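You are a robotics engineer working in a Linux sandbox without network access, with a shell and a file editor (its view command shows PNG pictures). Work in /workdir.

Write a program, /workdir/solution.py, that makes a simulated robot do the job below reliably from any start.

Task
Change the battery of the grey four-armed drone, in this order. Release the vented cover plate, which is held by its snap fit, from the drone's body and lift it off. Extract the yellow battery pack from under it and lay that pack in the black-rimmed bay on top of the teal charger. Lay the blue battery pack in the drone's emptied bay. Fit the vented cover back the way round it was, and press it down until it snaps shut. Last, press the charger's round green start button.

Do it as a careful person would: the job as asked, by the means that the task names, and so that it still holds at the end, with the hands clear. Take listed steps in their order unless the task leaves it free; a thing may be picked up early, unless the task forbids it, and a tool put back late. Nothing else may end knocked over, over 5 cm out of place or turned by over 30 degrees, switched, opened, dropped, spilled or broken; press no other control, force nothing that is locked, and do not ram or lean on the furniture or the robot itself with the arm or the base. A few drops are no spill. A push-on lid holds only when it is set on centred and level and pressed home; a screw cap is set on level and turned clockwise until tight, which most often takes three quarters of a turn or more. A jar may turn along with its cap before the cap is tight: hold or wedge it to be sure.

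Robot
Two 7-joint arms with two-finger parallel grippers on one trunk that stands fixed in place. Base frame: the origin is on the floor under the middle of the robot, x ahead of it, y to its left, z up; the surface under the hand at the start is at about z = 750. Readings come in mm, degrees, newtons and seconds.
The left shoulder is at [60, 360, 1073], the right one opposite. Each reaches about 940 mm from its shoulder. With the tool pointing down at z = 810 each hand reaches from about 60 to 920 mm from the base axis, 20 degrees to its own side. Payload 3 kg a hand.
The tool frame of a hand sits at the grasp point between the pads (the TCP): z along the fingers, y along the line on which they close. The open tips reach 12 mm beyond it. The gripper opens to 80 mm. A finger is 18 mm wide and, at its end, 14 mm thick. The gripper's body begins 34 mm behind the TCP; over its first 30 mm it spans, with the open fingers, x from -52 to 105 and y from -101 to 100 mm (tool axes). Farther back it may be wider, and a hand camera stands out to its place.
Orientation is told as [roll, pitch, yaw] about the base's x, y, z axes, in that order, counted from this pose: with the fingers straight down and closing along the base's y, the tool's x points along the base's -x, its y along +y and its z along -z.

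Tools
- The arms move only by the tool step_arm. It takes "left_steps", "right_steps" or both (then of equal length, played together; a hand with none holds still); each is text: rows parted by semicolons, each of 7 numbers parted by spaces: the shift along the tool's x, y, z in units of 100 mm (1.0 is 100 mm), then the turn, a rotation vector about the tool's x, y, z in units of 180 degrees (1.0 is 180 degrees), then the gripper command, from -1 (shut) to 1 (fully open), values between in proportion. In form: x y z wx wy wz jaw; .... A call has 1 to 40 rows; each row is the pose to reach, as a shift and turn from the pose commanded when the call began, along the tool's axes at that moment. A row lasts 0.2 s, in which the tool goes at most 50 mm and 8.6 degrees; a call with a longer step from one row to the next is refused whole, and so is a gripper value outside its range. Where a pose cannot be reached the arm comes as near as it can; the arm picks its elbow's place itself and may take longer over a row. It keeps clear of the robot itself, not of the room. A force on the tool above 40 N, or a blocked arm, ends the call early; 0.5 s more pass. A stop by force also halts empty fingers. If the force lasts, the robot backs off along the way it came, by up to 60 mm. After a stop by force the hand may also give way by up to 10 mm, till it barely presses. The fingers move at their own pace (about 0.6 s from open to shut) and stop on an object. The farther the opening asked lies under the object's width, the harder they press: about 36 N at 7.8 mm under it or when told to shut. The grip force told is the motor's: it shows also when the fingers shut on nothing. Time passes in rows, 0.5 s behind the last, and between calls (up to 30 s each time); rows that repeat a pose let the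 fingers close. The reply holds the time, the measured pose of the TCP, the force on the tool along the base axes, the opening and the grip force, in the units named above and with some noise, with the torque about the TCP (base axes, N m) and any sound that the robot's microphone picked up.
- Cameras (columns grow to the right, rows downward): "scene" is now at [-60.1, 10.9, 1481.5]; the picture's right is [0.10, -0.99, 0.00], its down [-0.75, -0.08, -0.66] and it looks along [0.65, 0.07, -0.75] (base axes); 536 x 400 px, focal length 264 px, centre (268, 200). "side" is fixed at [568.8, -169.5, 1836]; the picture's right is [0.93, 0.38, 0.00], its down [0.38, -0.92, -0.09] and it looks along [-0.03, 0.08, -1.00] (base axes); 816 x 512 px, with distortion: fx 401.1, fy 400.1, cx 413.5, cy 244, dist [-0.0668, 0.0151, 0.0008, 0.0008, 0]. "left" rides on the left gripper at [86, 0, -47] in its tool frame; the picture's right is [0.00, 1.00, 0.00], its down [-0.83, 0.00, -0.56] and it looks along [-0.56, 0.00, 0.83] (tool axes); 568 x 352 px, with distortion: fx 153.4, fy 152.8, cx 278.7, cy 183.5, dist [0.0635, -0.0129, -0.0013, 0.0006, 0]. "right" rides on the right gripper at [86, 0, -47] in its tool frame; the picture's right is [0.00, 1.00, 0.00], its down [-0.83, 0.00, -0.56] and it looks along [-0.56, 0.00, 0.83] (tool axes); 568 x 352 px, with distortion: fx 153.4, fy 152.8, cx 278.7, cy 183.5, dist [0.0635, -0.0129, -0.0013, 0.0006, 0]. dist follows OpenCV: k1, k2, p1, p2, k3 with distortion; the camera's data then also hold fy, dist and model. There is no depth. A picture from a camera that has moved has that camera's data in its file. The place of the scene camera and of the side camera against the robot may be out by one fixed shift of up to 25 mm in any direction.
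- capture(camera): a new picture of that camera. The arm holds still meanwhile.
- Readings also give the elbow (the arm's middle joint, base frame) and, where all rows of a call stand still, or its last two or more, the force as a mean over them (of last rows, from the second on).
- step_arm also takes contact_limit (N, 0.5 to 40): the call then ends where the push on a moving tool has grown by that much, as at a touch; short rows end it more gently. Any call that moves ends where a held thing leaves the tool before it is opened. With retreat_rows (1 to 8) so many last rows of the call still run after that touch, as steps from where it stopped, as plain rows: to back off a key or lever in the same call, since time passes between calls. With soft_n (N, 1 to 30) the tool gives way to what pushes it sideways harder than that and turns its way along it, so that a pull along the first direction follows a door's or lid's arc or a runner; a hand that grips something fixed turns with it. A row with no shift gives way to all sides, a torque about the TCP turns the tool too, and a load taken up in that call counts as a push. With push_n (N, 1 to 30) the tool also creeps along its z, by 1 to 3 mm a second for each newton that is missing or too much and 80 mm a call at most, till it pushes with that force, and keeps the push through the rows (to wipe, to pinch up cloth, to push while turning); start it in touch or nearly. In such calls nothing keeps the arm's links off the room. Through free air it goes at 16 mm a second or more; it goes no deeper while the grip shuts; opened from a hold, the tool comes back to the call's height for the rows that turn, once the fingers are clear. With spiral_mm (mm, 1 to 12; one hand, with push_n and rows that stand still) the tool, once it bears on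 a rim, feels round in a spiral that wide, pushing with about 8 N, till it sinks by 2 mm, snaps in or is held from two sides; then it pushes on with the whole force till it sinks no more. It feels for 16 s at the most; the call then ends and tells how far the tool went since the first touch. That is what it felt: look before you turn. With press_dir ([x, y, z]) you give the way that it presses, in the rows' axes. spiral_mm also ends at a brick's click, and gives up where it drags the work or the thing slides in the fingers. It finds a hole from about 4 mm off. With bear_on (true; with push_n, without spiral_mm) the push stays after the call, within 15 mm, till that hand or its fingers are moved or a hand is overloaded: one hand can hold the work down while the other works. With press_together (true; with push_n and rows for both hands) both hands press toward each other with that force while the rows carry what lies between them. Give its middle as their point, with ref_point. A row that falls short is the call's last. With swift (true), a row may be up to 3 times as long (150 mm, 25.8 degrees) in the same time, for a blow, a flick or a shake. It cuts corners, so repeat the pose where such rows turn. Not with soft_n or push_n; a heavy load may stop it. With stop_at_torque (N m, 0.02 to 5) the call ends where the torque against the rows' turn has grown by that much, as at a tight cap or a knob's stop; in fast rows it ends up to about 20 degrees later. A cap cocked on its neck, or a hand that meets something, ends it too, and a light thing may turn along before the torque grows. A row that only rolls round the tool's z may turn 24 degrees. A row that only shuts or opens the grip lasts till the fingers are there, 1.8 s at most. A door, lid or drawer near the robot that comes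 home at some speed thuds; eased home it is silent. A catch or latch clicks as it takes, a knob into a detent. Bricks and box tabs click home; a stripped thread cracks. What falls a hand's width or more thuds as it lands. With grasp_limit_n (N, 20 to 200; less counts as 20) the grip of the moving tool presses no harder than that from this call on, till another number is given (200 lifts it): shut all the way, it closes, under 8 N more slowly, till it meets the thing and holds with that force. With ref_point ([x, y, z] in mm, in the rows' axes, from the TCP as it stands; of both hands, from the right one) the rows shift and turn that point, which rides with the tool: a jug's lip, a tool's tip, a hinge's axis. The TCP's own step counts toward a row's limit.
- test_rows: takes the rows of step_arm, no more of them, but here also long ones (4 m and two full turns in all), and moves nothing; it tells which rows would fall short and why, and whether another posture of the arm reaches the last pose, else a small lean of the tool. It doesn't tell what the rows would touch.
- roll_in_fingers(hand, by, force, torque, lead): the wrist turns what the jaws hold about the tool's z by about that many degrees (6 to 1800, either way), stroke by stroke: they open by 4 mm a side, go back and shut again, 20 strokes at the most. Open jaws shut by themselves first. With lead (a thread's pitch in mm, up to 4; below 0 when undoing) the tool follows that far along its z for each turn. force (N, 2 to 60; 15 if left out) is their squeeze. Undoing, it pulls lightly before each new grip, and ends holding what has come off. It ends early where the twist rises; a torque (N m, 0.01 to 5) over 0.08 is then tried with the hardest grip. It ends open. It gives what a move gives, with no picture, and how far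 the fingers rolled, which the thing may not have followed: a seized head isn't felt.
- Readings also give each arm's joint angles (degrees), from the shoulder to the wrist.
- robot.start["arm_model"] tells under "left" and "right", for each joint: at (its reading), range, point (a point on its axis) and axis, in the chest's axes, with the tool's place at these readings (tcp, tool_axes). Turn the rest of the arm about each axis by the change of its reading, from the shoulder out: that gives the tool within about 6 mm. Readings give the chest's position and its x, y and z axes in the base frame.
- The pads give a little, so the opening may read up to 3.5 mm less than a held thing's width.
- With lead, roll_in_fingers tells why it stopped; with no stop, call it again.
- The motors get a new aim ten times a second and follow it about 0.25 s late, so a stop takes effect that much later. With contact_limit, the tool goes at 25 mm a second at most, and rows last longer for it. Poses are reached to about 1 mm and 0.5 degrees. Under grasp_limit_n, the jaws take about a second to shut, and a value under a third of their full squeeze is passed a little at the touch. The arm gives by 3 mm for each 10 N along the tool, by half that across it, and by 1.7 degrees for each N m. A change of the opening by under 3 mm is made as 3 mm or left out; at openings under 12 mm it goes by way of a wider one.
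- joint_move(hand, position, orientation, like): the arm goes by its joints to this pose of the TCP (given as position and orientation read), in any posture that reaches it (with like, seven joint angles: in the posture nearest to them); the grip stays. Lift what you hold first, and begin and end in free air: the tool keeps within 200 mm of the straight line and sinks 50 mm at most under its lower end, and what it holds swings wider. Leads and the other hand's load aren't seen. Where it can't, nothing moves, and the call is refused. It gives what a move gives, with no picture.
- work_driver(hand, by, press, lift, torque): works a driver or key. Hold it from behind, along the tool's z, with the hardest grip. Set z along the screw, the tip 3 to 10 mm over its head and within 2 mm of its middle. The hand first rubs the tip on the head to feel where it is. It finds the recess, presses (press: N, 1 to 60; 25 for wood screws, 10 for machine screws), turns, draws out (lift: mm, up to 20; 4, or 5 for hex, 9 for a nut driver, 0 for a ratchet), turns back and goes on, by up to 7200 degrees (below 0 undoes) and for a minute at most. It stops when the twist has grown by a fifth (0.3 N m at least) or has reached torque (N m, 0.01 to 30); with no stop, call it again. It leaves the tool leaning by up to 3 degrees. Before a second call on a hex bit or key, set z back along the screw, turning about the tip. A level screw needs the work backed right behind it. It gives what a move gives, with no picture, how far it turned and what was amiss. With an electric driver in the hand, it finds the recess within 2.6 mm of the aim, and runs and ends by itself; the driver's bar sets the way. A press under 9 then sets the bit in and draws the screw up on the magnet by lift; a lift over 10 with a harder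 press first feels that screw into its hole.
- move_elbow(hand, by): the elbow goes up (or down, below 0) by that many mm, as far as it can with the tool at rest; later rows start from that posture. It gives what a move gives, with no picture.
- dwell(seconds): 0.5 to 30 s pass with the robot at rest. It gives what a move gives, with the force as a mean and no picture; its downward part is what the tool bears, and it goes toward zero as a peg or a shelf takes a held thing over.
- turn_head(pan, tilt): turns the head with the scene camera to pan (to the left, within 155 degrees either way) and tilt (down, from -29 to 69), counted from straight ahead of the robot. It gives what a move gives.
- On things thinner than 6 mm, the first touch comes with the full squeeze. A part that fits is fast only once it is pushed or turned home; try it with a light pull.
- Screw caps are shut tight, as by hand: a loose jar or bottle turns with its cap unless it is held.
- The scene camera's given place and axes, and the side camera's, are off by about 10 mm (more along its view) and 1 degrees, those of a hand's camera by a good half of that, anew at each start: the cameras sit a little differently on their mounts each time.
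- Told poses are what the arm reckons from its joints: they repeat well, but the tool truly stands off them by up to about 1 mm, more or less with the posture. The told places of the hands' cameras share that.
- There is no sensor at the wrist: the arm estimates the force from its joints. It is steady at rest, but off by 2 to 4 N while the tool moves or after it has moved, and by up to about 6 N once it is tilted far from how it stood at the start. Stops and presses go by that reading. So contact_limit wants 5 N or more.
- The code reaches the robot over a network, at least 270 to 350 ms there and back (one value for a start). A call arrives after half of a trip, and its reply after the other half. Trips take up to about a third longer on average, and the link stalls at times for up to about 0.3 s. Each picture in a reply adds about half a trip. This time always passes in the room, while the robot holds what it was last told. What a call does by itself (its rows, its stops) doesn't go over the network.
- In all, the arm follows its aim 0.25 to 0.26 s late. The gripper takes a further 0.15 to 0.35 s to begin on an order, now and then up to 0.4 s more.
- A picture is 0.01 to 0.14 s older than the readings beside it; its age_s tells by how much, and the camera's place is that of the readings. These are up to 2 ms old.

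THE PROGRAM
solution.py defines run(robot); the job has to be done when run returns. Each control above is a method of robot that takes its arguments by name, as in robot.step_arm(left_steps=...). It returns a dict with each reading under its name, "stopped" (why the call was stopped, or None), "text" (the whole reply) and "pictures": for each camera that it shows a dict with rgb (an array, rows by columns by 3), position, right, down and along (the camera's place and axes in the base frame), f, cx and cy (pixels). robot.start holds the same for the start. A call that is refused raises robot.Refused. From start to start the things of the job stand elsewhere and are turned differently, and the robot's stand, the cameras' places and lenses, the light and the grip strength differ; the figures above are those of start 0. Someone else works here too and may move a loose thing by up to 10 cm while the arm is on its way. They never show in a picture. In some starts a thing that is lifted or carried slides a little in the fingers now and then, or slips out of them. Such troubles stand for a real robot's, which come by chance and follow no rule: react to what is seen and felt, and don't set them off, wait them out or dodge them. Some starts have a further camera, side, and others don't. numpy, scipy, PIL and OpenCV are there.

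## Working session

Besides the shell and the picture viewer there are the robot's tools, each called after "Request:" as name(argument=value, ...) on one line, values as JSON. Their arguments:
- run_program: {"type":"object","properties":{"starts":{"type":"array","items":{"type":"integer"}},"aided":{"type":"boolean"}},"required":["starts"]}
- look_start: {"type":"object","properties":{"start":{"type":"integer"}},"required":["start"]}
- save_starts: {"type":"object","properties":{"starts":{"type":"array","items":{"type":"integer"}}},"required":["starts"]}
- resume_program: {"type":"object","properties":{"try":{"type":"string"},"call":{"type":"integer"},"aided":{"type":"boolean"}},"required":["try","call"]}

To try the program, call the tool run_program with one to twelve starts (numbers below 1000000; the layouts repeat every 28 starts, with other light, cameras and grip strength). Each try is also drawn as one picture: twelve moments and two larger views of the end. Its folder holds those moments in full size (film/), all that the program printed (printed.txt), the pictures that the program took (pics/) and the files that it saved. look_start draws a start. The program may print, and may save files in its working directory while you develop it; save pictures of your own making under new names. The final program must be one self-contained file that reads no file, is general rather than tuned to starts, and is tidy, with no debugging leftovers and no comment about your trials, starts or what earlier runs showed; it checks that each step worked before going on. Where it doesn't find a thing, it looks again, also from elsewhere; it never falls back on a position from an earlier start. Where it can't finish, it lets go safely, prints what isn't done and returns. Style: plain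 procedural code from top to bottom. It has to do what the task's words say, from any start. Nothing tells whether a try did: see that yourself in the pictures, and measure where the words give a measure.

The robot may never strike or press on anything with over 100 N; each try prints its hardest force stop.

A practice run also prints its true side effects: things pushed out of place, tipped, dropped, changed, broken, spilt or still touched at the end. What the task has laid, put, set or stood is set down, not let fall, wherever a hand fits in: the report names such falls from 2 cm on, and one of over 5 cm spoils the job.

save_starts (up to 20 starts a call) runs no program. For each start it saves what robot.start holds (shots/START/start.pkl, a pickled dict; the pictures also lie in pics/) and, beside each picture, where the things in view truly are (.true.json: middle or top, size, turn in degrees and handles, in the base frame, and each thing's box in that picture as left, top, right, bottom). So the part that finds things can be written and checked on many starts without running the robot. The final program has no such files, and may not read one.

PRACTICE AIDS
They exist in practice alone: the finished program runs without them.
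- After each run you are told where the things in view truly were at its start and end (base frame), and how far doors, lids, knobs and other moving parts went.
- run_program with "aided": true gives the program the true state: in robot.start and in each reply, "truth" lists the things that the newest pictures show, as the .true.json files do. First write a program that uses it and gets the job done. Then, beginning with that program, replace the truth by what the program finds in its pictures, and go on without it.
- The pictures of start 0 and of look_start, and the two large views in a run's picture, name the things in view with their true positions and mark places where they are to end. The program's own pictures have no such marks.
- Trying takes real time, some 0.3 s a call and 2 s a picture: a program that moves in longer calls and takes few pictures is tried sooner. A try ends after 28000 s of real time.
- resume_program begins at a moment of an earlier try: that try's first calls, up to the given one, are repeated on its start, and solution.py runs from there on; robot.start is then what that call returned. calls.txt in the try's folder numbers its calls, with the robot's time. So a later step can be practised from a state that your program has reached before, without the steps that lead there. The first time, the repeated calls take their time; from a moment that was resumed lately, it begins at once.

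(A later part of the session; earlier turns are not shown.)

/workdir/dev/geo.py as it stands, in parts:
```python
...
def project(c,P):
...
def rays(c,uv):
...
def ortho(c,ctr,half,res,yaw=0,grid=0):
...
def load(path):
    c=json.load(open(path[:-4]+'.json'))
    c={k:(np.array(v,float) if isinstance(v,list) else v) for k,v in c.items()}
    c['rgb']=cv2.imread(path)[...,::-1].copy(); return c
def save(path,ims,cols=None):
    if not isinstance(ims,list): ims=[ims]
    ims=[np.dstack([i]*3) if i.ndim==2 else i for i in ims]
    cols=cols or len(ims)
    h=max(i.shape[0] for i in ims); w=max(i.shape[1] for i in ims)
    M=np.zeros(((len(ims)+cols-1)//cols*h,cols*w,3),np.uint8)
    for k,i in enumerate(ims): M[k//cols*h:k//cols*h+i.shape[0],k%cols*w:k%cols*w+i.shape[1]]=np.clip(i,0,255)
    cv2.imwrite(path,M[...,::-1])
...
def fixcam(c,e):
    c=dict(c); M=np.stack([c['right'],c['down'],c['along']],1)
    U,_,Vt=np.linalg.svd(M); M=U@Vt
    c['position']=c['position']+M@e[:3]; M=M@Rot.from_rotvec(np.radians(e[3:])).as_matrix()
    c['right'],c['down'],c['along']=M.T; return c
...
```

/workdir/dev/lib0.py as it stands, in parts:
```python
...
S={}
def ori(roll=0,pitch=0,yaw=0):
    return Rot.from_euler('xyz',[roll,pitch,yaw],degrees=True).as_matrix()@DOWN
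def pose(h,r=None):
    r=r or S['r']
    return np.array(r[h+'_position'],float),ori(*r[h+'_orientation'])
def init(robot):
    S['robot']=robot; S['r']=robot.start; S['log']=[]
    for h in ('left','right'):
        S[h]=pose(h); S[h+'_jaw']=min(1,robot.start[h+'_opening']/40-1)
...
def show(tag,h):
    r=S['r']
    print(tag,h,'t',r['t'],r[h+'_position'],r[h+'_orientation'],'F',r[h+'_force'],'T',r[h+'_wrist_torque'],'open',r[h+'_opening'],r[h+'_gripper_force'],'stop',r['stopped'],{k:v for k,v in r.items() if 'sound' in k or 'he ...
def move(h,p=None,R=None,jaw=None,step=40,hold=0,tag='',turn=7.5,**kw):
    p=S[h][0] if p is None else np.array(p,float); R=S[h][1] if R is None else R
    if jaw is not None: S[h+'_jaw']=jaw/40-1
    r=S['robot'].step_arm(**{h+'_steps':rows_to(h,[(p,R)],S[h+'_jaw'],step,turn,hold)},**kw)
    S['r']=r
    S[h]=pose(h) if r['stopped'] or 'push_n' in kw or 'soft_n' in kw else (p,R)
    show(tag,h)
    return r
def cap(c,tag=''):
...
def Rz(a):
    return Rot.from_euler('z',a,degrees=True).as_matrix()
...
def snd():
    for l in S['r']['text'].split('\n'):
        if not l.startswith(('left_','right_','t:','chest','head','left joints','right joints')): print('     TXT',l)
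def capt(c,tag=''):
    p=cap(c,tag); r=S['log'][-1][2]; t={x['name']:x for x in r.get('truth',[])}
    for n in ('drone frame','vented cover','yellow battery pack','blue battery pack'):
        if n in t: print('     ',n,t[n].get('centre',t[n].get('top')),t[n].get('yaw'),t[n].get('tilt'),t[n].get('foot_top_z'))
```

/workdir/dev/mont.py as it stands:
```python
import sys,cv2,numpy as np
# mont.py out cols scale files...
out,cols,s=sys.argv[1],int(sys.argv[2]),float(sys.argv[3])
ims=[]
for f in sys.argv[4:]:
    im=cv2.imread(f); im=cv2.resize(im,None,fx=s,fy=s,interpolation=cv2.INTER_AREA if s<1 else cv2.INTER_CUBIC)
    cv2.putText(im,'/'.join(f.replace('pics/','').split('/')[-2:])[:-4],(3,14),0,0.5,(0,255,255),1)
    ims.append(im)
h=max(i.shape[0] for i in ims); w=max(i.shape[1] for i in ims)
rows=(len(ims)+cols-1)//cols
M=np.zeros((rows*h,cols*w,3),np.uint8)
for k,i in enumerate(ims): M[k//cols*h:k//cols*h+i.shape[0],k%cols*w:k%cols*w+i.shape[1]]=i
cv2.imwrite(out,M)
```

View /workdir/runs/006_start0/film.png

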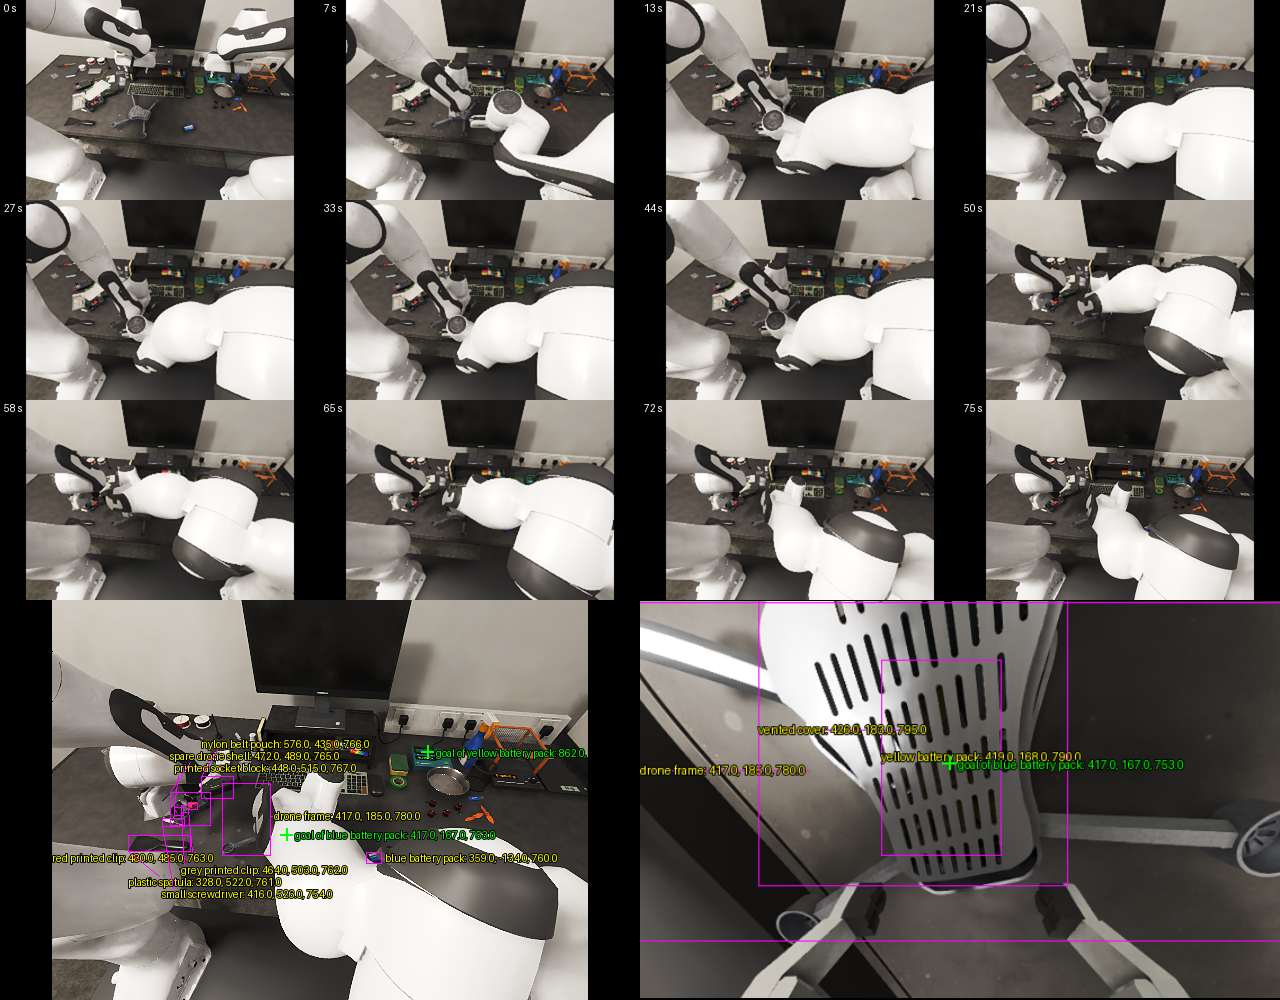

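```bash
cd /workdir; python3 - <<'E'
s=open('dev/lib0.py').read()
s=s.replace("""    S[h]=pose(h) if r['stopped'] or 'push_n' in kw or 'soft_n' in kw else (p,R)
    show(tag,h)
""","""    S[h]=(p,R)
    show(tag,h); snd()
    if r['stopped']:
        for k in ('left','right'): S[k]=pose(k)
    elif 'push_n' in kw or 'soft_n' in kw or 'short' in r['text'] or 'reach' in r['text']: S[h]=pose(h)
    q,Q=pose(h)
    if not r['stopped'] and (np.linalg.norm(q-p)>15 or Rot.from_matrix(Q.T@R).magnitude()>.1): raise RuntimeError('short')
""").replace("""{k:v for k,v in r.items() if 'sound' in k or 'heard' in k}""","""r[h+'_joint angles']""")
open('dev/lib0.py','w').write(s)
E
cat > dev/e4.py <<'E'
def run(robot):
    init(robot); S['left_jaw']=-1; S['right_jaw']=-1
    C=np.array([415,169,0.]); D=Rz(-102)
    move('right',jaw=60,hold=2); capt('right')
    try: move('right',S['right'][0]+[0,0,80])
    except RuntimeError: pass
    move('right',[250,0,850]); move('right',[350,-200,900],ori(0,0,0));
    move('left',S['left'][0]+[0,0,5]);  capt('left')
    move('left',[400,350,830]); capt('left')
    move('left',[400,450,900]); capt('left')
    move('right',[350,100,900],ori(0,0,0)); 
    move('right',C+[30,0,850],ori(0,0,0),jaw=80); capt('right')
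    move('right',C+[55,0,835],ori(0,34,0)); capt('right')
    move('right',C+[0,0,850],ori(0,0,0))
    move('right',C+D@[-30,0,835],ori(0,0,78)); capt('right')
    move('right',C+D@[20,0,825],ori(0,0,78)); capt('right')
    move('right',C+D@[20,0,850],ori(0,0,0))
    move('right',C+D@[20,0,835],ori(0,0,-102)); capt('right')
E
cat dev/lib0.py dev/e4.py > solution.py
```

```text
(no output)
```

Request:
resume_program(try="005_start0", call=27, aided=true)

```text
start 0: the program ran to its end; ended at 76 s after 24 calls; force stops 0; side effects: none; picture: runs/007_start0/film.png
truly, at the start (base frame, mm): drone frame middle [415.0, 187.0, 780.0], turned -90.0 degrees; yellow battery pack middle [415.0, 169.0, 790.0], turned -90.0 degrees; charger bay top [862.0, -344.0, 780.0], turned -90.0 degrees; blue battery pack middle [359.0, -134.0, 760.0], turned 113.0 degrees; drone battery bay top [415.0, 169.0, 753.0], turned -102.0 degrees; charger start button middle [796.0, -420.0, 782.0], slid to -0.0 (shut 0.0, open 2.0); vented cover middle [419.0, 170.0, 796.0], turned -90.0 degrees; space key middle [615.0, 167.0, 755.0], slid to -0.0 (shut 0.0, open 1.0); left alt key middle [612.0, 236.0, 755.0], slid to -0.0 (shut 0.0, open 1.0); letter v key middle [632.0, 196.0, 756.0], slid to -0.0 (shut 0.0, open 1.0); letter b key middle [632.0, 177.0, 756.0], slid to -0.0 (shut 0.0, open 1.0); letter c key middle [631.0, 214.0, 756.0], slid to -0.0 (shut 0.0, open 1.0); letter n key middle [633.0, 159.0, 756.0], slid to -0.0 (shut 0.0, open 1.0); letter x key middle [630.0, 233.0, 756.0], slid to -0.0 (shut 0.0, open 1.0); function key middle [611.0, 262.0, 755.0], slid to -0.0 (shut 0.0, open 1.0); letter m key middle [634.0, 140.0, 756.0], slid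 to -0.0 (shut 0.0, open 1.0)
truly, at the end (base frame, mm): drone frame middle [415.0, 183.0, 780.0], turned -89.0 degrees; yellow battery pack middle [415.0, 167.0, 790.0], turned -89.0 degrees; charger bay top [862.0, -344.0, 780.0], turned -90.0 degrees; blue battery pack middle [359.0, -134.0, 760.0], turned 113.0 degrees; charger start button middle [796.0, -420.0, 782.0], slid to -0.0 (shut 0.0, open 2.0); vented cover middle [418.0, 257.0, 785.0], turned -96.0 degrees; printed socket block middle [448.0, 515.0, 767.0], turned -90.0 degrees; grey printed clip middle [464.0, 503.0, 762.0], turned -90.0 degrees; spare drone shell middle [472.0, 489.0, 765.0], turned -90.0 degrees; red printed clip middle [480.0, 485.0, 763.0], turned -90.0 degrees; plastic spatula middle [328.0, 522.0, 761.0], turned 91.0 degrees; small screwdriver middle [416.0, 526.0, 754.0], turned -103.0 degrees; space key middle [615.0, 167.0, 755.0], slid to -0.0 (shut 0.0, open 1.0); nylon belt pouch middle [576.0, 435.0, 766.0], turned -56.0 degrees; right alt key middle [617.0, 98.0, 755.0], slid to -0.0 (shut 0.0, open 1.0); jumper wire bag middle [567.0, 503.0, 751.0], turned -90.0 degrees
truly, parts that move: charger start button slides from 0 (shut) to 2 (open) mm: -0 at the start, -0 to -0 on the way, -0 at the end; space key slides from 0 (shut) to 1 (open) mm: -0 at the start, -0 to -0 on the way, -0 at the end; left alt key slides from 0 (shut) to 1 (open) mm: -0 at the start, -0 to -0 on the way, -0 at the end; letter v key slides from 0 (shut) to 1 (open) mm: -0 at the start, -0 to -0 on the way, -0 at the end; letter b key slides from 0 (shut) to 1 (open) mm: -0 at the start, -0 to -0 on the way, -0 at the end; letter c key slides from 0 (shut) to 1 (open) mm: -0 at the start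, -0 to -0 on the way, -0 at the end; letter n key slides from 0 (shut) to 1 (open) mm: -0 at the start, -0 to -0 on the way, -0 at the end; letter x key slides from 0 (shut) to 1 (open) mm: -0 at the start, -0 to -0 on the way, -0 at the end
0.3, 72.4]
 right t 58.1 [444.4, 169.3, 849.8] [-0.2, 0.1, 0.2] F [-0.5, 1.4, 0.0] T [-0.06, 0.07, 0.01] open 79.9 0.1 stop None [22.9, 41.1, 34.8, 101.6, -30.7, 47.3, 72.4]
      drone frame [415.0, 183.0, 780.0] -89.0 0 [750.0, 811.0]
      vented cover [418.0, 257.0, 785.0] -96.0 24 [749.0, 820.0]
      yellow battery pack [415.0, 167.0, 790.0] -89.0 0 [780.0, 800.0]
      blue battery pack [359.0, -134.0, 760.0] 113.0 0 [750.0, 770.0]
 right t 60.4 [469.4, 168.8, 835.6] [0.0, 34.0, 0.1] F [-1.4, 0.1, 0.6] T [-0.23, -0.09, -0.08] open 79.9 0.1 stop None [19.0, 62.0, 41.1, 71.4, -10.7, 79.3, 53.5]
      drone frame [415.0, 183.0, 780.0] -89.0 0 [750.0, 811.0]
      vented cover [418.0, 257.0, 785.0] -96.0 24 [749.0, 820.0]
      yellow battery pack [415.0, 167.0, 790.0] -89.0 0 [780.0, 800.0]
      blue battery pack [359.0, -134.0, 760.0] 113.0 0 [750.0, 770.0]
 right t 62.9 [415.0, 168.9, 849.8] [0.2, 0.1, 0.0] F [-0.5, 0.7, -0.7] T [-0.12, 0.09, -0.04] open 79.9 0.0 stop None [23.9, 38.3, 34.8, 106.4, -29.9, 44.5, 74.7]
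 right t 65.9 [421.6, 198.4, 834.8] [0.1, 0.2, 78.4] F [-0.8, 0.7, -1.0] T [-0.1, 0.05, -0.02] open 79.9 0.2 stop None [18.8, 49.7, 44.9, 97.4, -43.2, 52.0, 3.4]
      drone frame [415.0, 183.0, 780.0] -89.0 0 [750.0, 811.0]
      vented cover [418.0, 257.0, 785.0] -96.0 24 [749.0, 820.0]
      yellow battery pack [415.0, 167.0, 790.0] -89.0 0 [780.0, 800.0]
      blue battery pack [359.0, -134.0, 760.0] 113.0 0 [750.0, 770.0]
 right t 67.6 [410.6, 150.0, 825.0] [0.0, 0.1, 78.1] F [1.6, 0.1, 1.2] T [0.03, 0.4, -0.15] open 79.9 0.0 stop None [12.2, 45.1, 46.3, 108.8, -45.1, 46.3, 5.2]
      drone frame [415.0, 183.0, 780.0] -89.0 0 [750.0, 811.0]
      vented cover [418.0, 257.0, 785.0] -96.0 24 [749.0, 820.0]
      yellow battery pack [415.0, 167.0, 790.0] -89.0 0 [780.0, 800.0]
      blue battery pack [359.0, -134.0, 760.0] 113.0 0 [750.0, 770.0]
 right t 71.1 [410.2, 149.7, 849.5] [0.1, 0.0, 0.0] F [0.5, 1.1, 0.8] T [-0.17, 0.08, -0.24] open 79.9 0.1 stop None [21.9, 35.7, 35.3, 110.9, -29.8, 42.6, 74.6]
 right t 75.5 [411.8, 148.3, 834.1] [-0.1, 0.0, -101.8] F [-0.2, 1.4, 0.7] T [-0.14, 0.09, -0.09] open 79.9 0.0 stop None [114.9, 66.3, -70.3, 106.6, 71.1, 65.9, 118.3]
      drone frame [415.0, 183.0, 780.0] -89.0 0 [750.0, 811.0]
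      vented cover [418.0, 257.0, 785.0] -96.0 24 [749.0, 820.0]
      yellow battery pack [415.0, 167.0, 790.0] -89.0 0 [780.0, 800.0]
      blue battery pack [359.0, -134.0, 760.0] 113.0 0 [750.0, 770.0]
```

```bash
cd /workdir; R=$(ls -d runs/* | tail -1); echo $R; grep -v "^      [b]" $R/printed.txt | head -32; ls $R/pics/*.png
```

```text
runs/007_start0
 right t 42.5 [275.8, 122.5, 778.1] [0.1, -18.1, 6.0] F [1.3, 1.2, -0.8] T [-0.18, 0.26, -0.04] open 60.2 0.1 stop None [-72.9, -35.0, 145.7, 134.7, 9.5, 9.8, 63.6]
      drone frame [417.0, 185.0, 780.0] -91.0 0 [750.0, 811.0]
      vented cover [420.0, 172.0, 821.0] -93.0 2 [810.0, 832.0]
      yellow battery pack [416.0, 168.0, 790.0] -91.0 0 [780.0, 800.0]
 right t 44.0 [275.5, 122.6, 783.2] [0.1, -18.1, 6.0] F [0.2, 1.9, -0.1] T [-0.16, 0.1, 0.0] open 60.2 0.1 stop None [-72.3, -34.3, 145.0, 134.9, 9.3, 10.3, 63.6]
     TXT right hand out of reach, approached as far as the arm can: row 1 (row 1: the arm would meet the other arm; short by 35.0 mm and 0.0 degrees)
 right t 45.7 [250.7, -0.1, 849.8] [0.3, -18.0, 6.0] F [2.1, 1.5, -2.0] T [0.03, 0.27, -0.09] open 60.2 0.1 stop None [-33.7, -16.2, 103.6, 160.4, -3.5, 7.7, 68.9]
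 right t 47.8 [349.8, -199.4, 900.0] [0.1, 0.3, -0.1] F [-1.9, -0.4, -1.4] T [-0.12, 0.0, -0.06] open 60.2 0.0 stop None [2.6, -20.1, 31.3, 167.4, 20.3, 31.8, 14.9]
 left t 48.8 [409.0, 152.6, 824.9] [0.0, 0.1, -103.9] F [-0.9, -2.2, -2.8] T [0.14, -0.12, 0.04] open 69.8 33.3 stop None [-6.5, 10.0, 33.4, 154.3, -18.0, 18.2, -60.2]
      drone frame [415.0, 183.0, 780.0] -89.0 0 [750.0, 811.0]
      vented cover [420.0, 172.0, 826.0] -93.0 2 [815.0, 837.0]
      yellow battery pack [415.0, 167.0, 790.0] -89.0 0 [780.0, 800.0]
 left t 51.4 [401.9, 314.3, 829.8] [0.1, 0.2, -104.2] F [0.7, -1.4, -0.1] T [0.13, 0.06, 0.01] open 0.0 26.6 stop stopped in row 5 (left hand): the held thing left the tool; the commanded pose is now the measured one [-23.3, 0.1, 30.7, 165.8, -1.1, 14.0, -95.7]
     TXT stopped in row 5 (left hand): the held thing left the tool; the commanded pose is now the measured one
      drone frame [415.0, 183.0, 780.0] -89.0 0 [750.0, 811.0]
      vented cover [418.0, 257.0, 785.0] -96.0 24 [749.0, 820.0]
      yellow battery pack [415.0, 167.0, 790.0] -89.0 0 [780.0, 800.0]
 left t 53.5 [400.0, 449.8, 899.9] [0.1, -0.1, -104.1] F [0.0, -4.2, -1.8] T [0.34, 0.03, 0.03] open 0.0 26.5 stop None [-28.5, -14.8, 15.5, 164.6, 8.1, 29.8, -124.7]
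      drone frame [415.0, 183.0, 780.0] -89.0 0 [750.0, 811.0]
      vented cover [418.0, 257.0, 785.0] -96.0 24 [749.0, 820.0]
      yellow battery pack [415.0, 167.0, 790.0] -89.0 0 [780.0, 800.0]
 right t 56.5 [349.8, 100.5, 899.6] [-0.3, 0.0, 0.1] F [-0.2, -1.7, 0.6] T [0.06, 0.09, -0.04] open 60.2 0.0 stop None [14.2, 19.4, 43.6, 127.5, -21.0, 40.3, 72.4]
 right t 58.1 [444.4, 169.3, 849.8] [-0.2, 0.1, 0.2] F [-0.5, 1.4, 0.0] T [-0.06, 0.07, 0.01] open 79.9 0.1 stop None [22.9, 41.1, 34.8, 101.6, -30.7, 47.3, 72.4]
      drone frame [415.0, 183.0, 780.0] -89.0 0 [750.0, 811.0]
      vented cover [418.0, 257.0, 785.0] -96.0 24 [749.0, 820.0]
      yellow battery pack [415.0, 167.0, 790.0] -89.0 0 [780.0, 800.0]
 right t 60.4 [469.4, 168.8, 835.6] [0.0, 34.0, 0.1] F [-1.4, 0.1, 0.6] T [-0.23, -0.09, -0.08] open 79.9 0.1 stop None [19.0, 62.0, 41.1, 71.4, -10.7, 79.3, 53.5]
      drone frame [415.0, 183.0, 780.0] -89.0 0 [750.0, 811.0]
      vented cover [418.0, 257.0, 785.0] -96.0 24 [749.0, 820.0]
      yellow battery pack [415.0, 167.0, 790.0] -89.0 0 [780.0, 800.0]
 right t 62.9 [415.0, 168.9, 849.8] [0.2, 0.1, 0.0] F [-0.5, 0.7, -0.7] T [-0.12, 0.09, -0.04] open 79.9 0.0 stop None [23.9, 38.3, 34.8, 106.4, -29.9, 44.5, 74.7]
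 right t 65.9 [421.6, 198.4, 834.8] [0.1, 0.2, 78.4] F [-0.8, 0.7, -1.0] T [-0.1, 0.05, -0.02] open 79.9 0.2 stop None [18.8, 49.7, 44.9, 97.4, -43.2, 52.0, 3.4]
runs/007_start0/pics/037_right.png
runs/007_start0/pics/043_left.png
runs/007_start0/pics/046_left.png
runs/007_start0/pics/048_left.png
runs/007_start0/pics/052_right.png
runs/007_start0/pics/054_right.png
runs/007_start0/pics/058_right.png
runs/007_start0/pics/060_right.png
runs/007_start0/pics/065_right.png
```

```bash
cd /workdir; P=runs/007_start0/pics; python3 dev/mont.py v/a.png 2 1.6 $P/{052,054,058,060,065}_right.png $P/043_left.png
```

```text
(no output)
```

View /workdir/v/a.png

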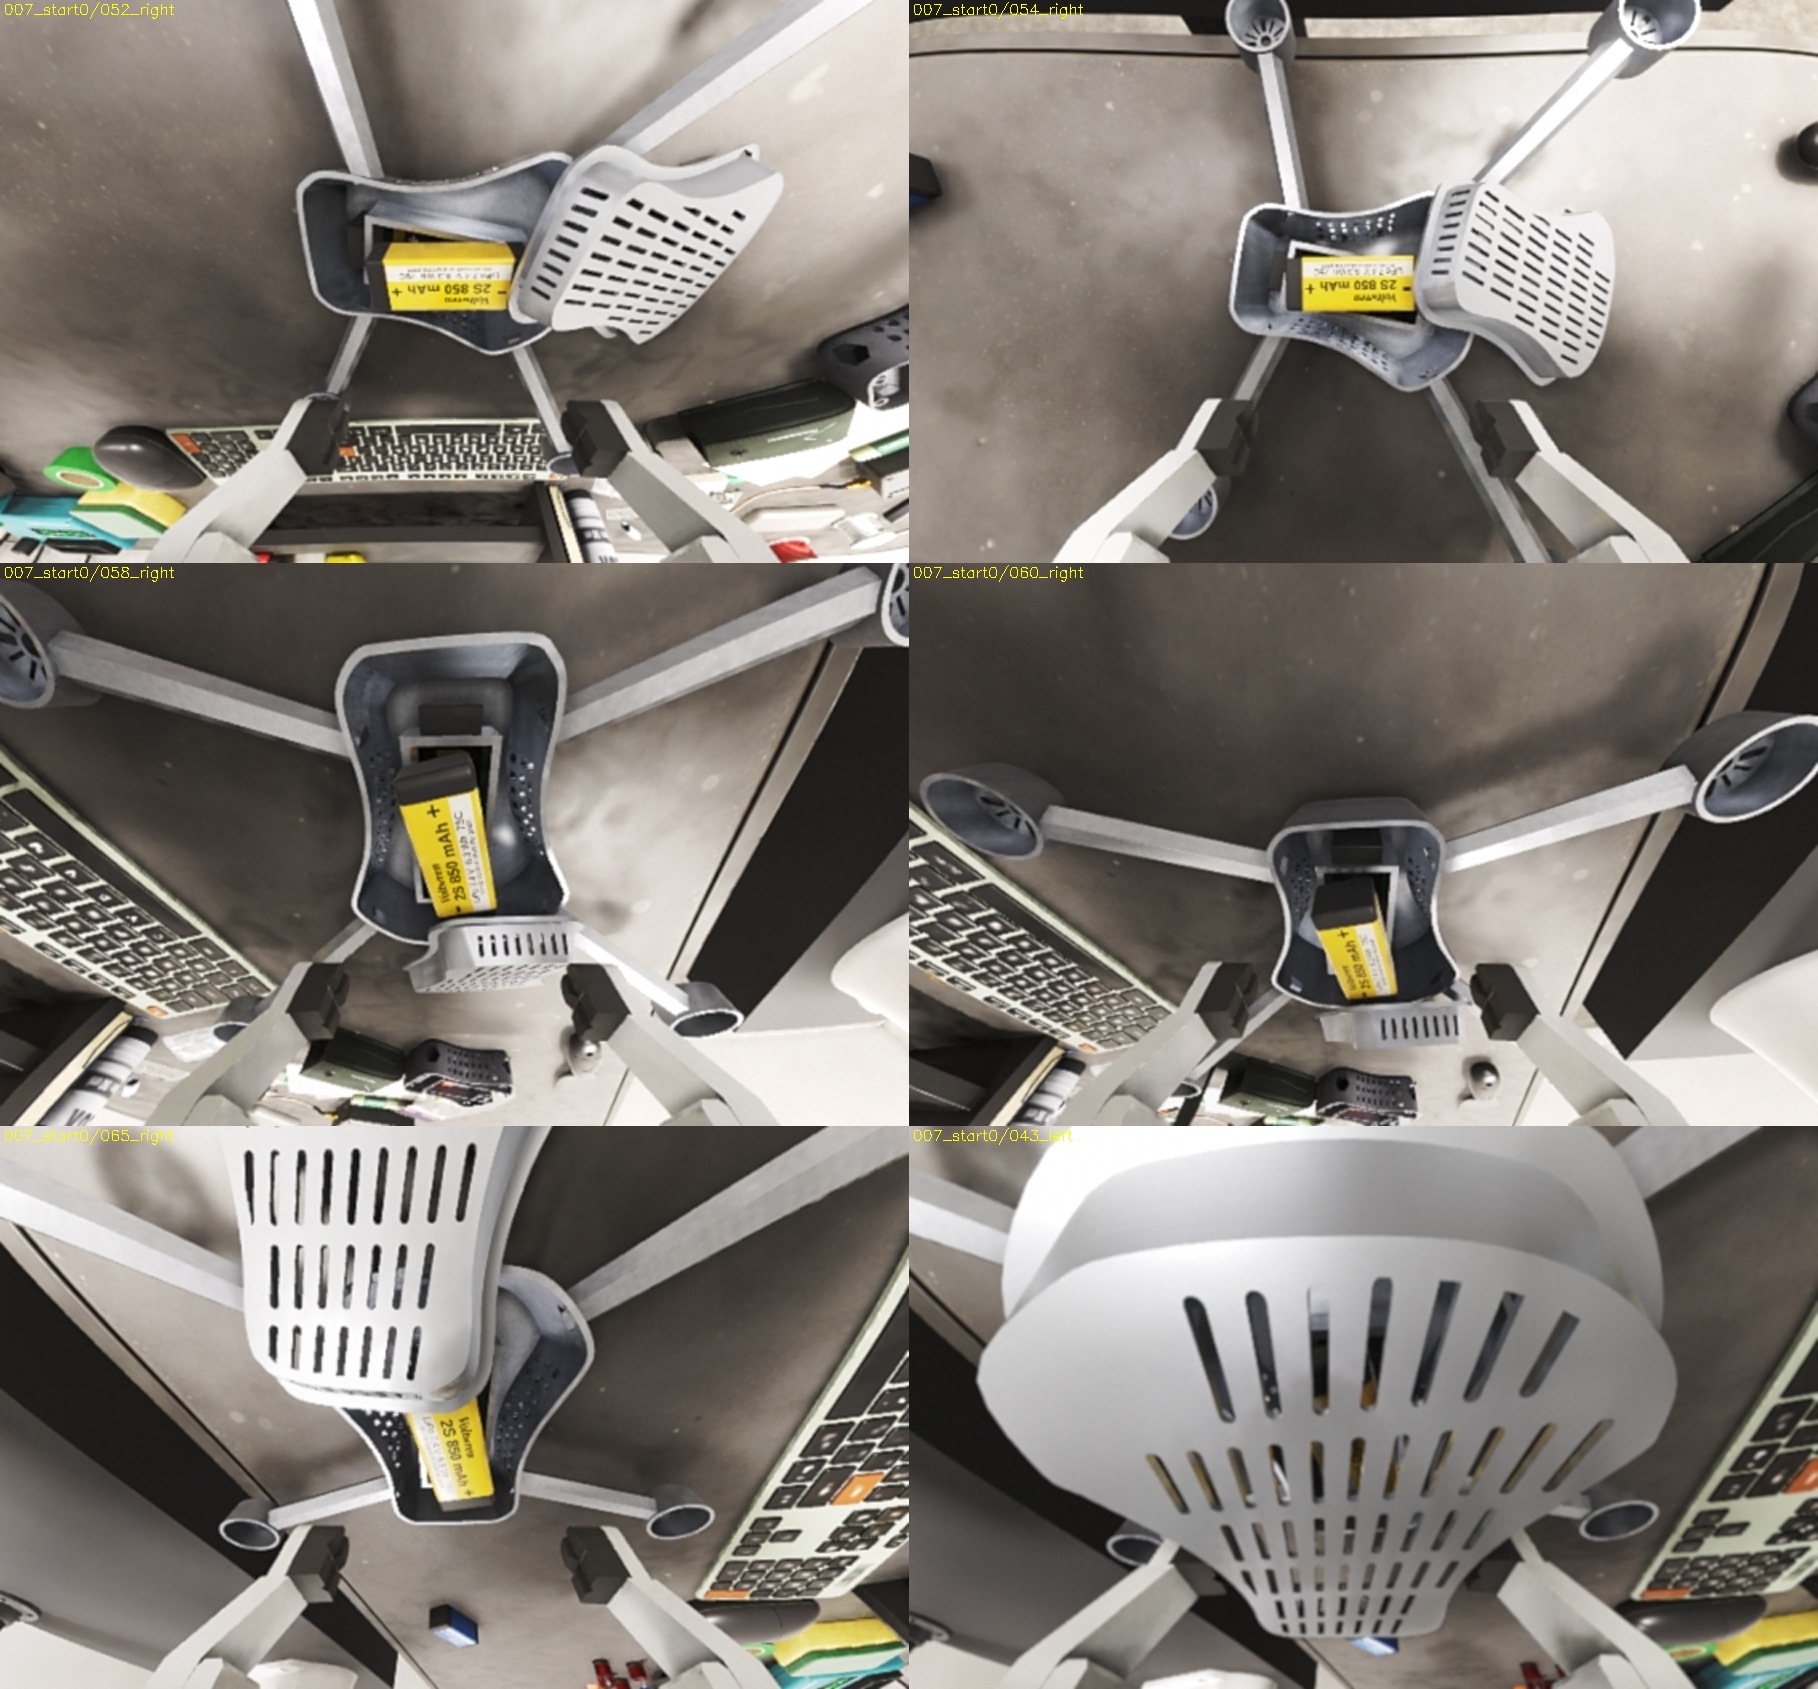

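```bash
cd /workdir/dev; cat > t.py <<'E'
from geo import *
ref=np.load('ref0.npy')
P='../runs/003_start0/pics/'
e=np.load('e0L.npy')
c=fixcam(load(P+'007_left.png'),e); c2=fixcam(load(P+'004_left.png'),e)
res=.125; half=(65,55)
im=ortho(c2,[415,169,803.7],half,res,-102)
g=im.min(2).astype(np.float32); cl=cv2.morphologyEx(g,cv2.MORPH_CLOSE,np.ones((1,41),np.uint8)); d=(cl-g)/cl
lab,n=ndi.label(d>0.3)
rows=[]
for p in ref:
    r,q=int((half[0]-p[0])/res),int((half[1]-p[1])/res); l=lab[r-3:r+4,q-3:q+4].max(); m=np.argwhere(lab==l)
    uv=np.c_[half[0]-(m[:,0]+.5)*res,half[1]-(m[:,1]+.5)*res]
    w,V=np.linalg.eigh(np.cov(uv.T)); a=V[:,1]*np.sign(V[0,1]); s=(uv-p)@a
    rows.append([*p,s.min(),s.max(),np.degrees(np.arctan2(a[1],a[0])),np.sqrt(12*w[0])])
rows=np.array(rows); k=np.round((rows[:,0]-0.1*-rows[:,1]*1+45)/18.2)
for i in range(6):
    s=rows[k==i]; print(s[np.argsort(s[:,1])].T)
E
python3 t.py
```

```text
[[-43.57 -44.35 -45.07 -45.8  -46.06 -45.9  -45.25]
 [-17.23 -11.    -4.7    1.69   8.09  14.58  21.08]
 [ -7.4   -7.25  -7.39  -7.29  -6.9   -6.07  -4.69]
 [  7.15   7.19   7.28   7.39   6.9    5.98   4.45]
 [ -3.13  -3.94  -2.91  -4.    -2.69  -3.86  -1.9 ]
 [  1.7    1.81   1.85   1.89   1.91   1.98   1.88]]
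[[-22.35 -23.05 -23.73 -24.63 -25.2  -25.83 -26.61 -27.36 -28.08 -28.84 -29.54]
 [-30.76 -24.81 -18.77 -12.59  -6.46  -0.19   6.14  12.51  18.98  25.56  32.2 ]
 [ -7.09  -7.03  -6.98  -7.07  -7.02  -7.14  -6.73  -7.09  -7.26  -7.37  -7.44]
 [  7.17   7.13   7.05   7.34   7.29   7.17   7.21   7.19   7.3    7.07   7.14]
 [ -1.73  -2.81  -2.56  -2.5   -3.56  -2.87  -3.95  -3.39  -3.85  -4.52  -3.99]
 [  1.64   1.76   1.82   1.85   1.87   1.91   1.92   1.89   1.94   1.95   2.01]]
[[ -3.78  -4.6   -5.2   -5.97  -6.75  -7.46  -8.2   -8.94  -9.74]
 [-25.51 -19.56 -13.53  -7.36  -1.25   5.01  11.36  17.73  24.2 ]
 [ -6.92  -6.97  -7.12  -6.98  -6.96  -7.    -7.14  -7.16  -7.12]
 [  6.98   7.19   7.01   6.93   6.97   6.94   7.16   7.02   6.99]
 [ -2.02  -3.09  -1.99  -3.68  -3.07  -4.35  -3.78  -4.76  -4.41]
 [  1.95   1.95   1.92   1.96   1.95   2.     1.96   2.02   1.75]]
[[ 14.54  14.14  13.41  12.87  12.15  11.41  10.73  10.1    9.4 ]
 [-26.14 -20.55 -14.65  -8.64  -2.59   3.45   9.63  15.85  22.17]
 [ -5.11  -6.98  -6.98  -6.95  -6.74  -6.86  -6.7   -6.93  -6.86]
 [  5.14   6.94   6.94   6.85   6.95   6.92   6.77   6.77   6.85]
 [ -0.28  -4.23  -3.14  -4.04  -4.08  -3.89  -4.65  -4.25  -4.46]
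 [  1.91   2.05   2.02   2.02   1.95   2.07   2.06   1.99   2.03]]
[[ 32.32  31.61  31.01  30.34  29.64  28.88  28.16]
 [-21.33 -15.43  -9.46  -3.4    2.71   8.91  15.18]
 [ -6.91  -6.94  -6.98  -6.68  -6.86  -6.84  -6.89]
 [  6.76   6.72   6.58   6.63   6.57   6.72   6.68]
 [ -3.04  -2.79  -4.06  -3.62  -3.79  -3.83  -4.1 ]
 [  2.01   1.95   1.99   1.96   2.01   1.97   2.  ]]
[[ 47.77  48.    47.88  47.48  47.    46.6   46.01]
 [-22.18 -16.41 -10.52  -4.5    1.53   7.65  13.86]
 [ -4.21  -5.35  -5.72  -6.06  -6.34  -6.45  -6.6 ]
 [  3.8    5.22   5.6    5.85   6.22   6.25   6.21]
 [ -3.06  -4.86  -4.5   -3.55  -4.12  -4.44  -4.17]
 [  1.88   1.92   1.87   1.84   1.94   1.96   1.92]]
```

```bash
cd /workdir/dev; cat > mk.py <<'E'
import numpy as np
ref=np.load('ref0.npy')
k=np.round((ref[:,0]+0.1*ref[:,1]+45)/18.2)
L={0:[7.2,7.2,7.3,7.3,6.9,6,4.6],1:[7.1]*11,2:[7]*9,3:[5.1]+[6.9]*8,4:[6.8]*7,5:[4,5.3,5.7,6,6.3,6.4,6.4]}
for i in range(6):
    s=ref[k==i]; s=s[np.argsort(s[:,1])]
    print('    '+' '.join('(%.1f, %.1f, %.1f),'%(a,b,l) for (a,b),l in zip(s,L[i])))
E
python3 mk.py
cat > cov.py <<'E'
from geo import *
SLOTS=np.array([
E
python3 mk.py >> cov.py
cat >> cov.py <<'E'
])
SLOT_XYZ=np.c_[SLOTS[:,:2],np.zeros(len(SLOTS))]
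SLOT_DIR=np.array([np.cos(np.radians(-3.6)),np.sin(np.radians(-3.6))])
def flat_view(cam,R,t,half,res):
    """picture laid on the plane z=0 of the frame R,t: columns follow its x, rows its y"""
    nx,ny=int(half[0]/res),int(half[1]/res)
    X,Y=np.meshgrid(np.arange(-nx,nx+1)*res,np.arange(-ny,ny+1)*res)
    uv=np.nan_to_num(project(cam,t+X[...,None]*R[:,0]+Y[...,None]*R[:,1]),nan=-9).astype(np.float32)
    h,w=cam['rgb'].shape[:2]
    seen=(uv[...,0]>1)&(uv[...,0]<w-2)&(uv[...,1]>1)&(uv[...,1]<h-2)
    return cv2.remap(cam['rgb'].astype(np.float32),uv[...,0],uv[...,1],cv2.INTER_CUBIC,borderMode=cv2.BORDER_REPLICATE),seen,X,Y
def slot_darkness(im,res):
    g=cv2.GaussianBlur(im.min(2),(0,0),0.4/res); n=2*int(2.7/res)+1
    top=cv2.morphologyEx(g,cv2.MORPH_CLOSE,cv2.getStructuringElement(cv2.MORPH_ELLIPSE,(n,n)))
    return (top-g)/(top+25)
def slot_template(yaw,scale,res=1.):
    n=int(66*scale/res); T=np.zeros((2*n+1,2*n+1),np.uint8); M=Rz(yaw)[:2,:2]*scale/res
    for u,v,h in SLOTS:
        a,b=[np.round((M@(np.array([u,v])+s*(h-1)*SLOT_DIR)+n)*16).astype(int) for s in (-1,1)]
        cv2.line(T,tuple(a),tuple(b),255,1,cv2.LINE_AA,4)
    T=cv2.GaussianBlur(T.astype(np.float32),(0,0),0.8/res)
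    return T-cv2.GaussianBlur(T,(0,0),2.5/res)
def search_cover(cam,R,t,reach,yaws,scales):
    im,seen,X,Y=flat_view(cam,R,t,(reach+80,reach+80),1.)
    D=slot_darkness(im,1.)*seen; D=D-cv2.GaussianBlur(D,(0,0),2.5); D=np.clip(D,-.1,.1).astype(np.float32)
    best=(-1,)
    for s in scales:
        for a in yaws:
            T=slot_template(a,s); n=len(T)//2
            _,v,_,(i,j)=cv2.minMaxLoc(cv2.matchTemplate(D,T/np.linalg.norm(T),cv2.TM_CCORR))
            v/=s
            if v>best[0]: best=(v,a,s,X[j+n,i+n],Y[j+n,i+n])
    v,a,s,x,y=best; p=t+R@[x,y,0]
    return v,R@Rz(a),cam['position']+(p-cam['position'])/s
def slot_pixels(cam,R,t,slack):
    res=1/3; im,seen,X,Y=flat_view(cam,R,t,(66,48),res)
    D=slot_darkness(im,res); idx=[]; pts=[]
    for i,(u,v,h) in enumerate(SLOTS):
        c=np.array([u,v])
        j,k=int((v-Y[0,0])/res),int((u-X[0,0])/res); w=np.s_[max(j-20,0):j+21,max(k-42,0):k+43]
        if not seen[w][10:-10,12:-12].all(): continue
        for _ in range(4):
            a=(X[w]-c[0])*SLOT_DIR[0]+(Y[w]-c[1])*SLOT_DIR[1]; b=(Y[w]-c[1])*SLOT_DIR[0]-(X[w]-c[0])*SLOT_DIR[1]
            m=np.clip((h+2.2-abs(a)),0,1)*np.clip(3.2-abs(b),0,1); d=D[w]*m; top=d.max()
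            if top<.06: break
            g=np.clip(d/top-.3,0,.3); c=np.array([(g*X[w]).sum(),(g*Y[w]).sum()])/g.sum()
        else:
            L=np.sqrt(3*(g*a*a).sum()/g.sum())
            if abs(L-h)<1.5 and abs(c[0]-u)<1.6*slack and abs(c[1]-v)<slack: idx.append(i); pts.append([*c,0])
    return np.array(idx,int),project(cam,t+np.reshape(pts,(-1,3))@R.T)
def nudge(R,t,x):
    return R@Rot.from_rotvec(np.radians(x[3:6])).as_matrix(),t+R@x[:3]
def refine_cover(cam,R,t):
    for slack in (2.8,2.8,2,1.2):
        idx,uv=slot_pixels(cam,R,t,slack)
        if len(idx)<12: return None
        def err(x):
            Q,p=nudge(R,t,x); return np.r_[(project(cam,p+SLOT_XYZ[idx]@Q.T)-uv).ravel(),x*.02]
        s=least_squares(err,np.zeros(6),loss='soft_l1',f_scale=.3); R,t=nudge(R,t,s.x)
    return R,t,idx,uv,np.sqrt(np.mean(s.fun[:-6]**2))
def calibrate(views,e0=np.zeros(6)):
    # views: (raw cam, idx, uv); one common cover pose
    R,t=views[0][3:5]
    def err(x):
        Q,p=nudge(R,t,x[6:]); return np.r_[np.concatenate([(project(fixcam(c,x[:6]),p+SLOT_XYZ[i]@Q.T)-uv).ravel() for c,i,uv,_,_ in views]),x[:3]/30,x[3:6]/2]
    s=least_squares(err,np.r_[e0,np.zeros(6)],loss='soft_l1',f_scale=.3)
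    return s.x[:6],*nudge(R,t,s.x[6:]),np.sqrt(np.mean(s.fun**2))
def eul(R): return Rot.from_matrix(R).as_euler('xyz',degrees=True)
E
cat > t.py <<'E'
from cov import *
import glob,time
V=[]
for f in ['../runs/007_start0/pics/%s_right.png'%n for n in ('052','054','065')]:
    c=load(f); t0=time.time()
    for tilt in (0,24):
        R=Rz(-96)@Rot.from_euler('y',-tilt,degrees=True).as_matrix()
        v,R,t=search_cover(c,R,np.array([418,257,790.]),30,range(-12,13,3),(.9,.95,1,1.05,1.1,1.15)); r=refine_cover(c,R,t)
        print(f[-14:],tilt,v,eul(R),t,r and (eul(r[0]),r[1],len(r[2]),r[4]),time.time()-t0)
    if r: V.append((c,r[2],r[3],r[0],r[1]))
e,R,t,s=calibrate(V); print(e,eul(R),t,s)
V=[]
for f in sorted(glob.glob('../runs/006_start0/pics/*right.png'))[1:]:
    c=load(f)
    v,R,t=search_cover(c,np.eye(3),np.array([426,183,804.]),30,range(-120,-90,3),(.9,.95,1,1.05,1.1,1.15)); r=refine_cover(c,R,t)
    print(f[-14:],v,eul(R),t,r and (eul(r[0]),r[1],len(r[2]),r[4]))
    if r and len(r[2])>25: V.append((c,r[2],r[3],r[0],r[1]))
e,R,t,s=calibrate(V); print(e,eul(R),t,s); np.save('e0R.npy',e)
E
python3 t.py
```

```text
    (-43.6, -17.2, 7.2), (-44.3, -11.0, 7.2), (-45.1, -4.7, 7.3), (-45.8, 1.7, 7.3), (-46.1, 8.1, 6.9), (-45.9, 14.6, 6.0), (-45.2, 21.1, 4.6),
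    (-22.4, -30.8, 7.1), (-23.0, -24.8, 7.1), (-23.7, -18.8, 7.1), (-24.6, -12.6, 7.1), (-25.2, -6.5, 7.1), (-25.8, -0.2, 7.1), (-26.6, 6.1, 7.1), (-27.4, 12.5, 7.1), (-28.1, 19.0, 7.1), (-28.8, 25.6, 7.1), (-29.5, 32.2, 7.1),
    (-3.8, -25.5, 7.0), (-4.6, -19.6, 7.0), (-5.2, -13.5, 7.0), (-6.0, -7.4, 7.0), (-6.8, -1.3, 7.0), (-7.5, 5.0, 7.0), (-8.2, 11.4, 7.0), (-8.9, 17.7, 7.0), (-9.7, 24.2, 7.0),
    (14.5, -26.1, 5.1), (14.1, -20.5, 6.9), (13.4, -14.6, 6.9), (12.9, -8.6, 6.9), (12.2, -2.6, 6.9), (11.4, 3.4, 6.9), (10.7, 9.6, 6.9), (10.1, 15.8, 6.9), (9.4, 22.2, 6.9),
    (32.3, -21.3, 6.8), (31.6, -15.4, 6.8), (31.0, -9.5, 6.8), (30.3, -3.4, 6.8), (29.6, 2.7, 6.8), (28.9, 8.9, 6.8), (28.2, 15.2, 6.8),
    (47.8, -22.2, 4.0), (48.0, -16.4, 5.3), (47.9, -10.5, 5.7), (47.5, -4.5, 6.0), (47.0, 1.5, 6.3), (46.6, 7.7, 6.4), (46.0, 13.9, 6.4),
/052_right.png 0 1.4560370859892473 [   0.    0. -105.] [403.   225.19 803.97] None 0.41213035583496094
/052_right.png 24 2.561252842778745 [   5.29  -23.44 -109.1 ] [406.72 268.95 793.71] (array([   6.42,  -22.43, -108.49]), array([404.72, 265.42, 798.38]), 37, np.float64(0.2706601729484111)) 1.0498316287994385
/054_right.png 0 0.8166466440473283 [   0.    0. -105.] [414.31 241.7  796.3 ] None 0.7810418605804443
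/054_right.png 24 4.72158518704501 [   5.29  -23.44 -109.1 ] [419.23 263.05 795.73] (array([   6.73,  -22.88, -109.14]), array([419.9 , 261.05, 799.24]), 50, np.float64(0.19417579880029964)) 1.2532339096069336
/065_right.png 0 0.8348136056553233 [   0.    0. -108.] [401.98 222.65 798.33] None 0.3300166130065918
/065_right.png 24 2.206234281713312 [   5.29  -23.44 -109.1 ] [410.26 240.57 804.98] (array([   4.02,  -24.01, -108.4 ]), array([410.04, 240.69, 804.92]), 20, np.float64(1.5817057900415663)) 0.9643313884735107
[-10.42 -21.94  23.8    0.39  -1.19   3.21] [   6.36  -23.59 -112.17] [402.36 248.87 772.51] 1.0127318627734165
/045_right.png 3.405553776284923 [   0.    0. -105.] [421.64 182.5  811.68] (array([   0.71,    0.42, -105.12]), array([422.64, 181.85, 811.  ]), 35, np.float64(0.49394927107340547))
/047_right.png 5.042408988589332 [   0.    0. -105.] [426.91 182.3  809.61] (array([   1.67,   -0.16, -105.38]), array([426.84, 182.76, 808.29]), 48, np.float64(0.3686277727100423))
/051_right.png 5.166164311495693 [   0.    0. -105.] [419.42 181.24 811.15] (array([   0.28,    0.59, -105.39]), array([419.35, 181.25, 810.66]), 48, np.float64(0.4328216949872303))
/053_right.png 4.769400642031715 [   0.    0. -105.] [419.33 182.16 808.22] (array([   0.  ,    0.77, -105.39]), array([419.4 , 182.06, 810.27]), 49, np.float64(0.3685002884863439))
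/055_right.png 0.9518972370359633 [   0.    0. -105.] [468.91 243.82 801.92] None
/059_right.png 4.681609017508371 [   0.    0. -105.] [424.87 175.39 807.86] (array([   0.6 ,   -0.65, -105.35]), array([424.55, 175.89, 809.57]), 48, np.float64(0.3560758108714249))
/062_right.png 4.646962483723958 [   0.    0. -105.] [423.45 175.07 807.83] (array([   0.14,   -0.81, -105.27]), array([423.91, 174.94, 809.54]), 46, np.float64(0.6351043857667108))
/064_right.png 4.028232747858221 [   0.    0. -105.] [423.9  174.05 810.26] (array([   0.46,   -0.53, -105.33]), array([423.96, 174.93, 809.21]), 36, np.float64(0.4760889511114439))
[-3.3  -3.79  4.43  0.52  0.07 -0.21] [   0.42    0.12 -105.14] [422.03 179.35 804.04] 0.5208806382399381
```

```bash
cd /workdir/dev; cat > t.py <<'E'
from cov import *
e=np.load('e0R.npy'); P='../runs/003_start0/pics/'
a=fixcam(load(P+'031_right.png'),e); b=fixcam(load(P+'035_right.png'),e)
def tri(obs):
    A=np.zeros((3,3));B=np.zeros(3)
    for c,uv in obs:
        d=rays(c,np.array(uv,float)); d/=np.linalg.norm(d); M=np.eye(3)-np.outer(d,d); A+=M; B+=M@c['position']
    return np.linalg.solve(A,B)
f=lambda x,y:((x-909)/1.6,(y-640)/1.6)
g=lambda x,y:(x/1.6,(y-1280)/1.6)
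print('plug1',tri([(a,f(1270,1100)),(b,g(324,1774))]))
print('plug2',tri([(a,f(1409,1101)),(b,g(520,1775))]))
print('trunk low corner',tri([(a,f(1437,1051)),(b,g(556,1700))]))
print('socket corner',tri([(a,f(1374,1071)),(b,g(474,1726))]))
print('button',tri([(a,f(1279,962)),(b,g(330,1572))]))
print('riser',tri([(a,f(1545,918)),(b,g(735,1503))]),tri([(a,f(1492,1030)),(b,g(625,1672))]))
save('../v/a.png',[ortho(b,[830,-370,785],(70,90),.2,0,10),ortho(a,[830,-370,785],(70,90),.2,0,10),ortho(load(P+'000_side.png'),[850,-370,785],(175,225),.5,0,50)],2)
E
python3 t.py
```

```text
plug1 [ 972.26 -442.14  851.22]
plug2 [ 991.86 -260.62  845.33]
trunk low corner [ 973.4  -207.75  784.31]
socket corner [1001.53 -301.99  800.16]
button [ 794.28 -418.46  789.4 ]
riser [ 757.53 -118.77  752.24] [ 974.51 -107.75  745.65]
```

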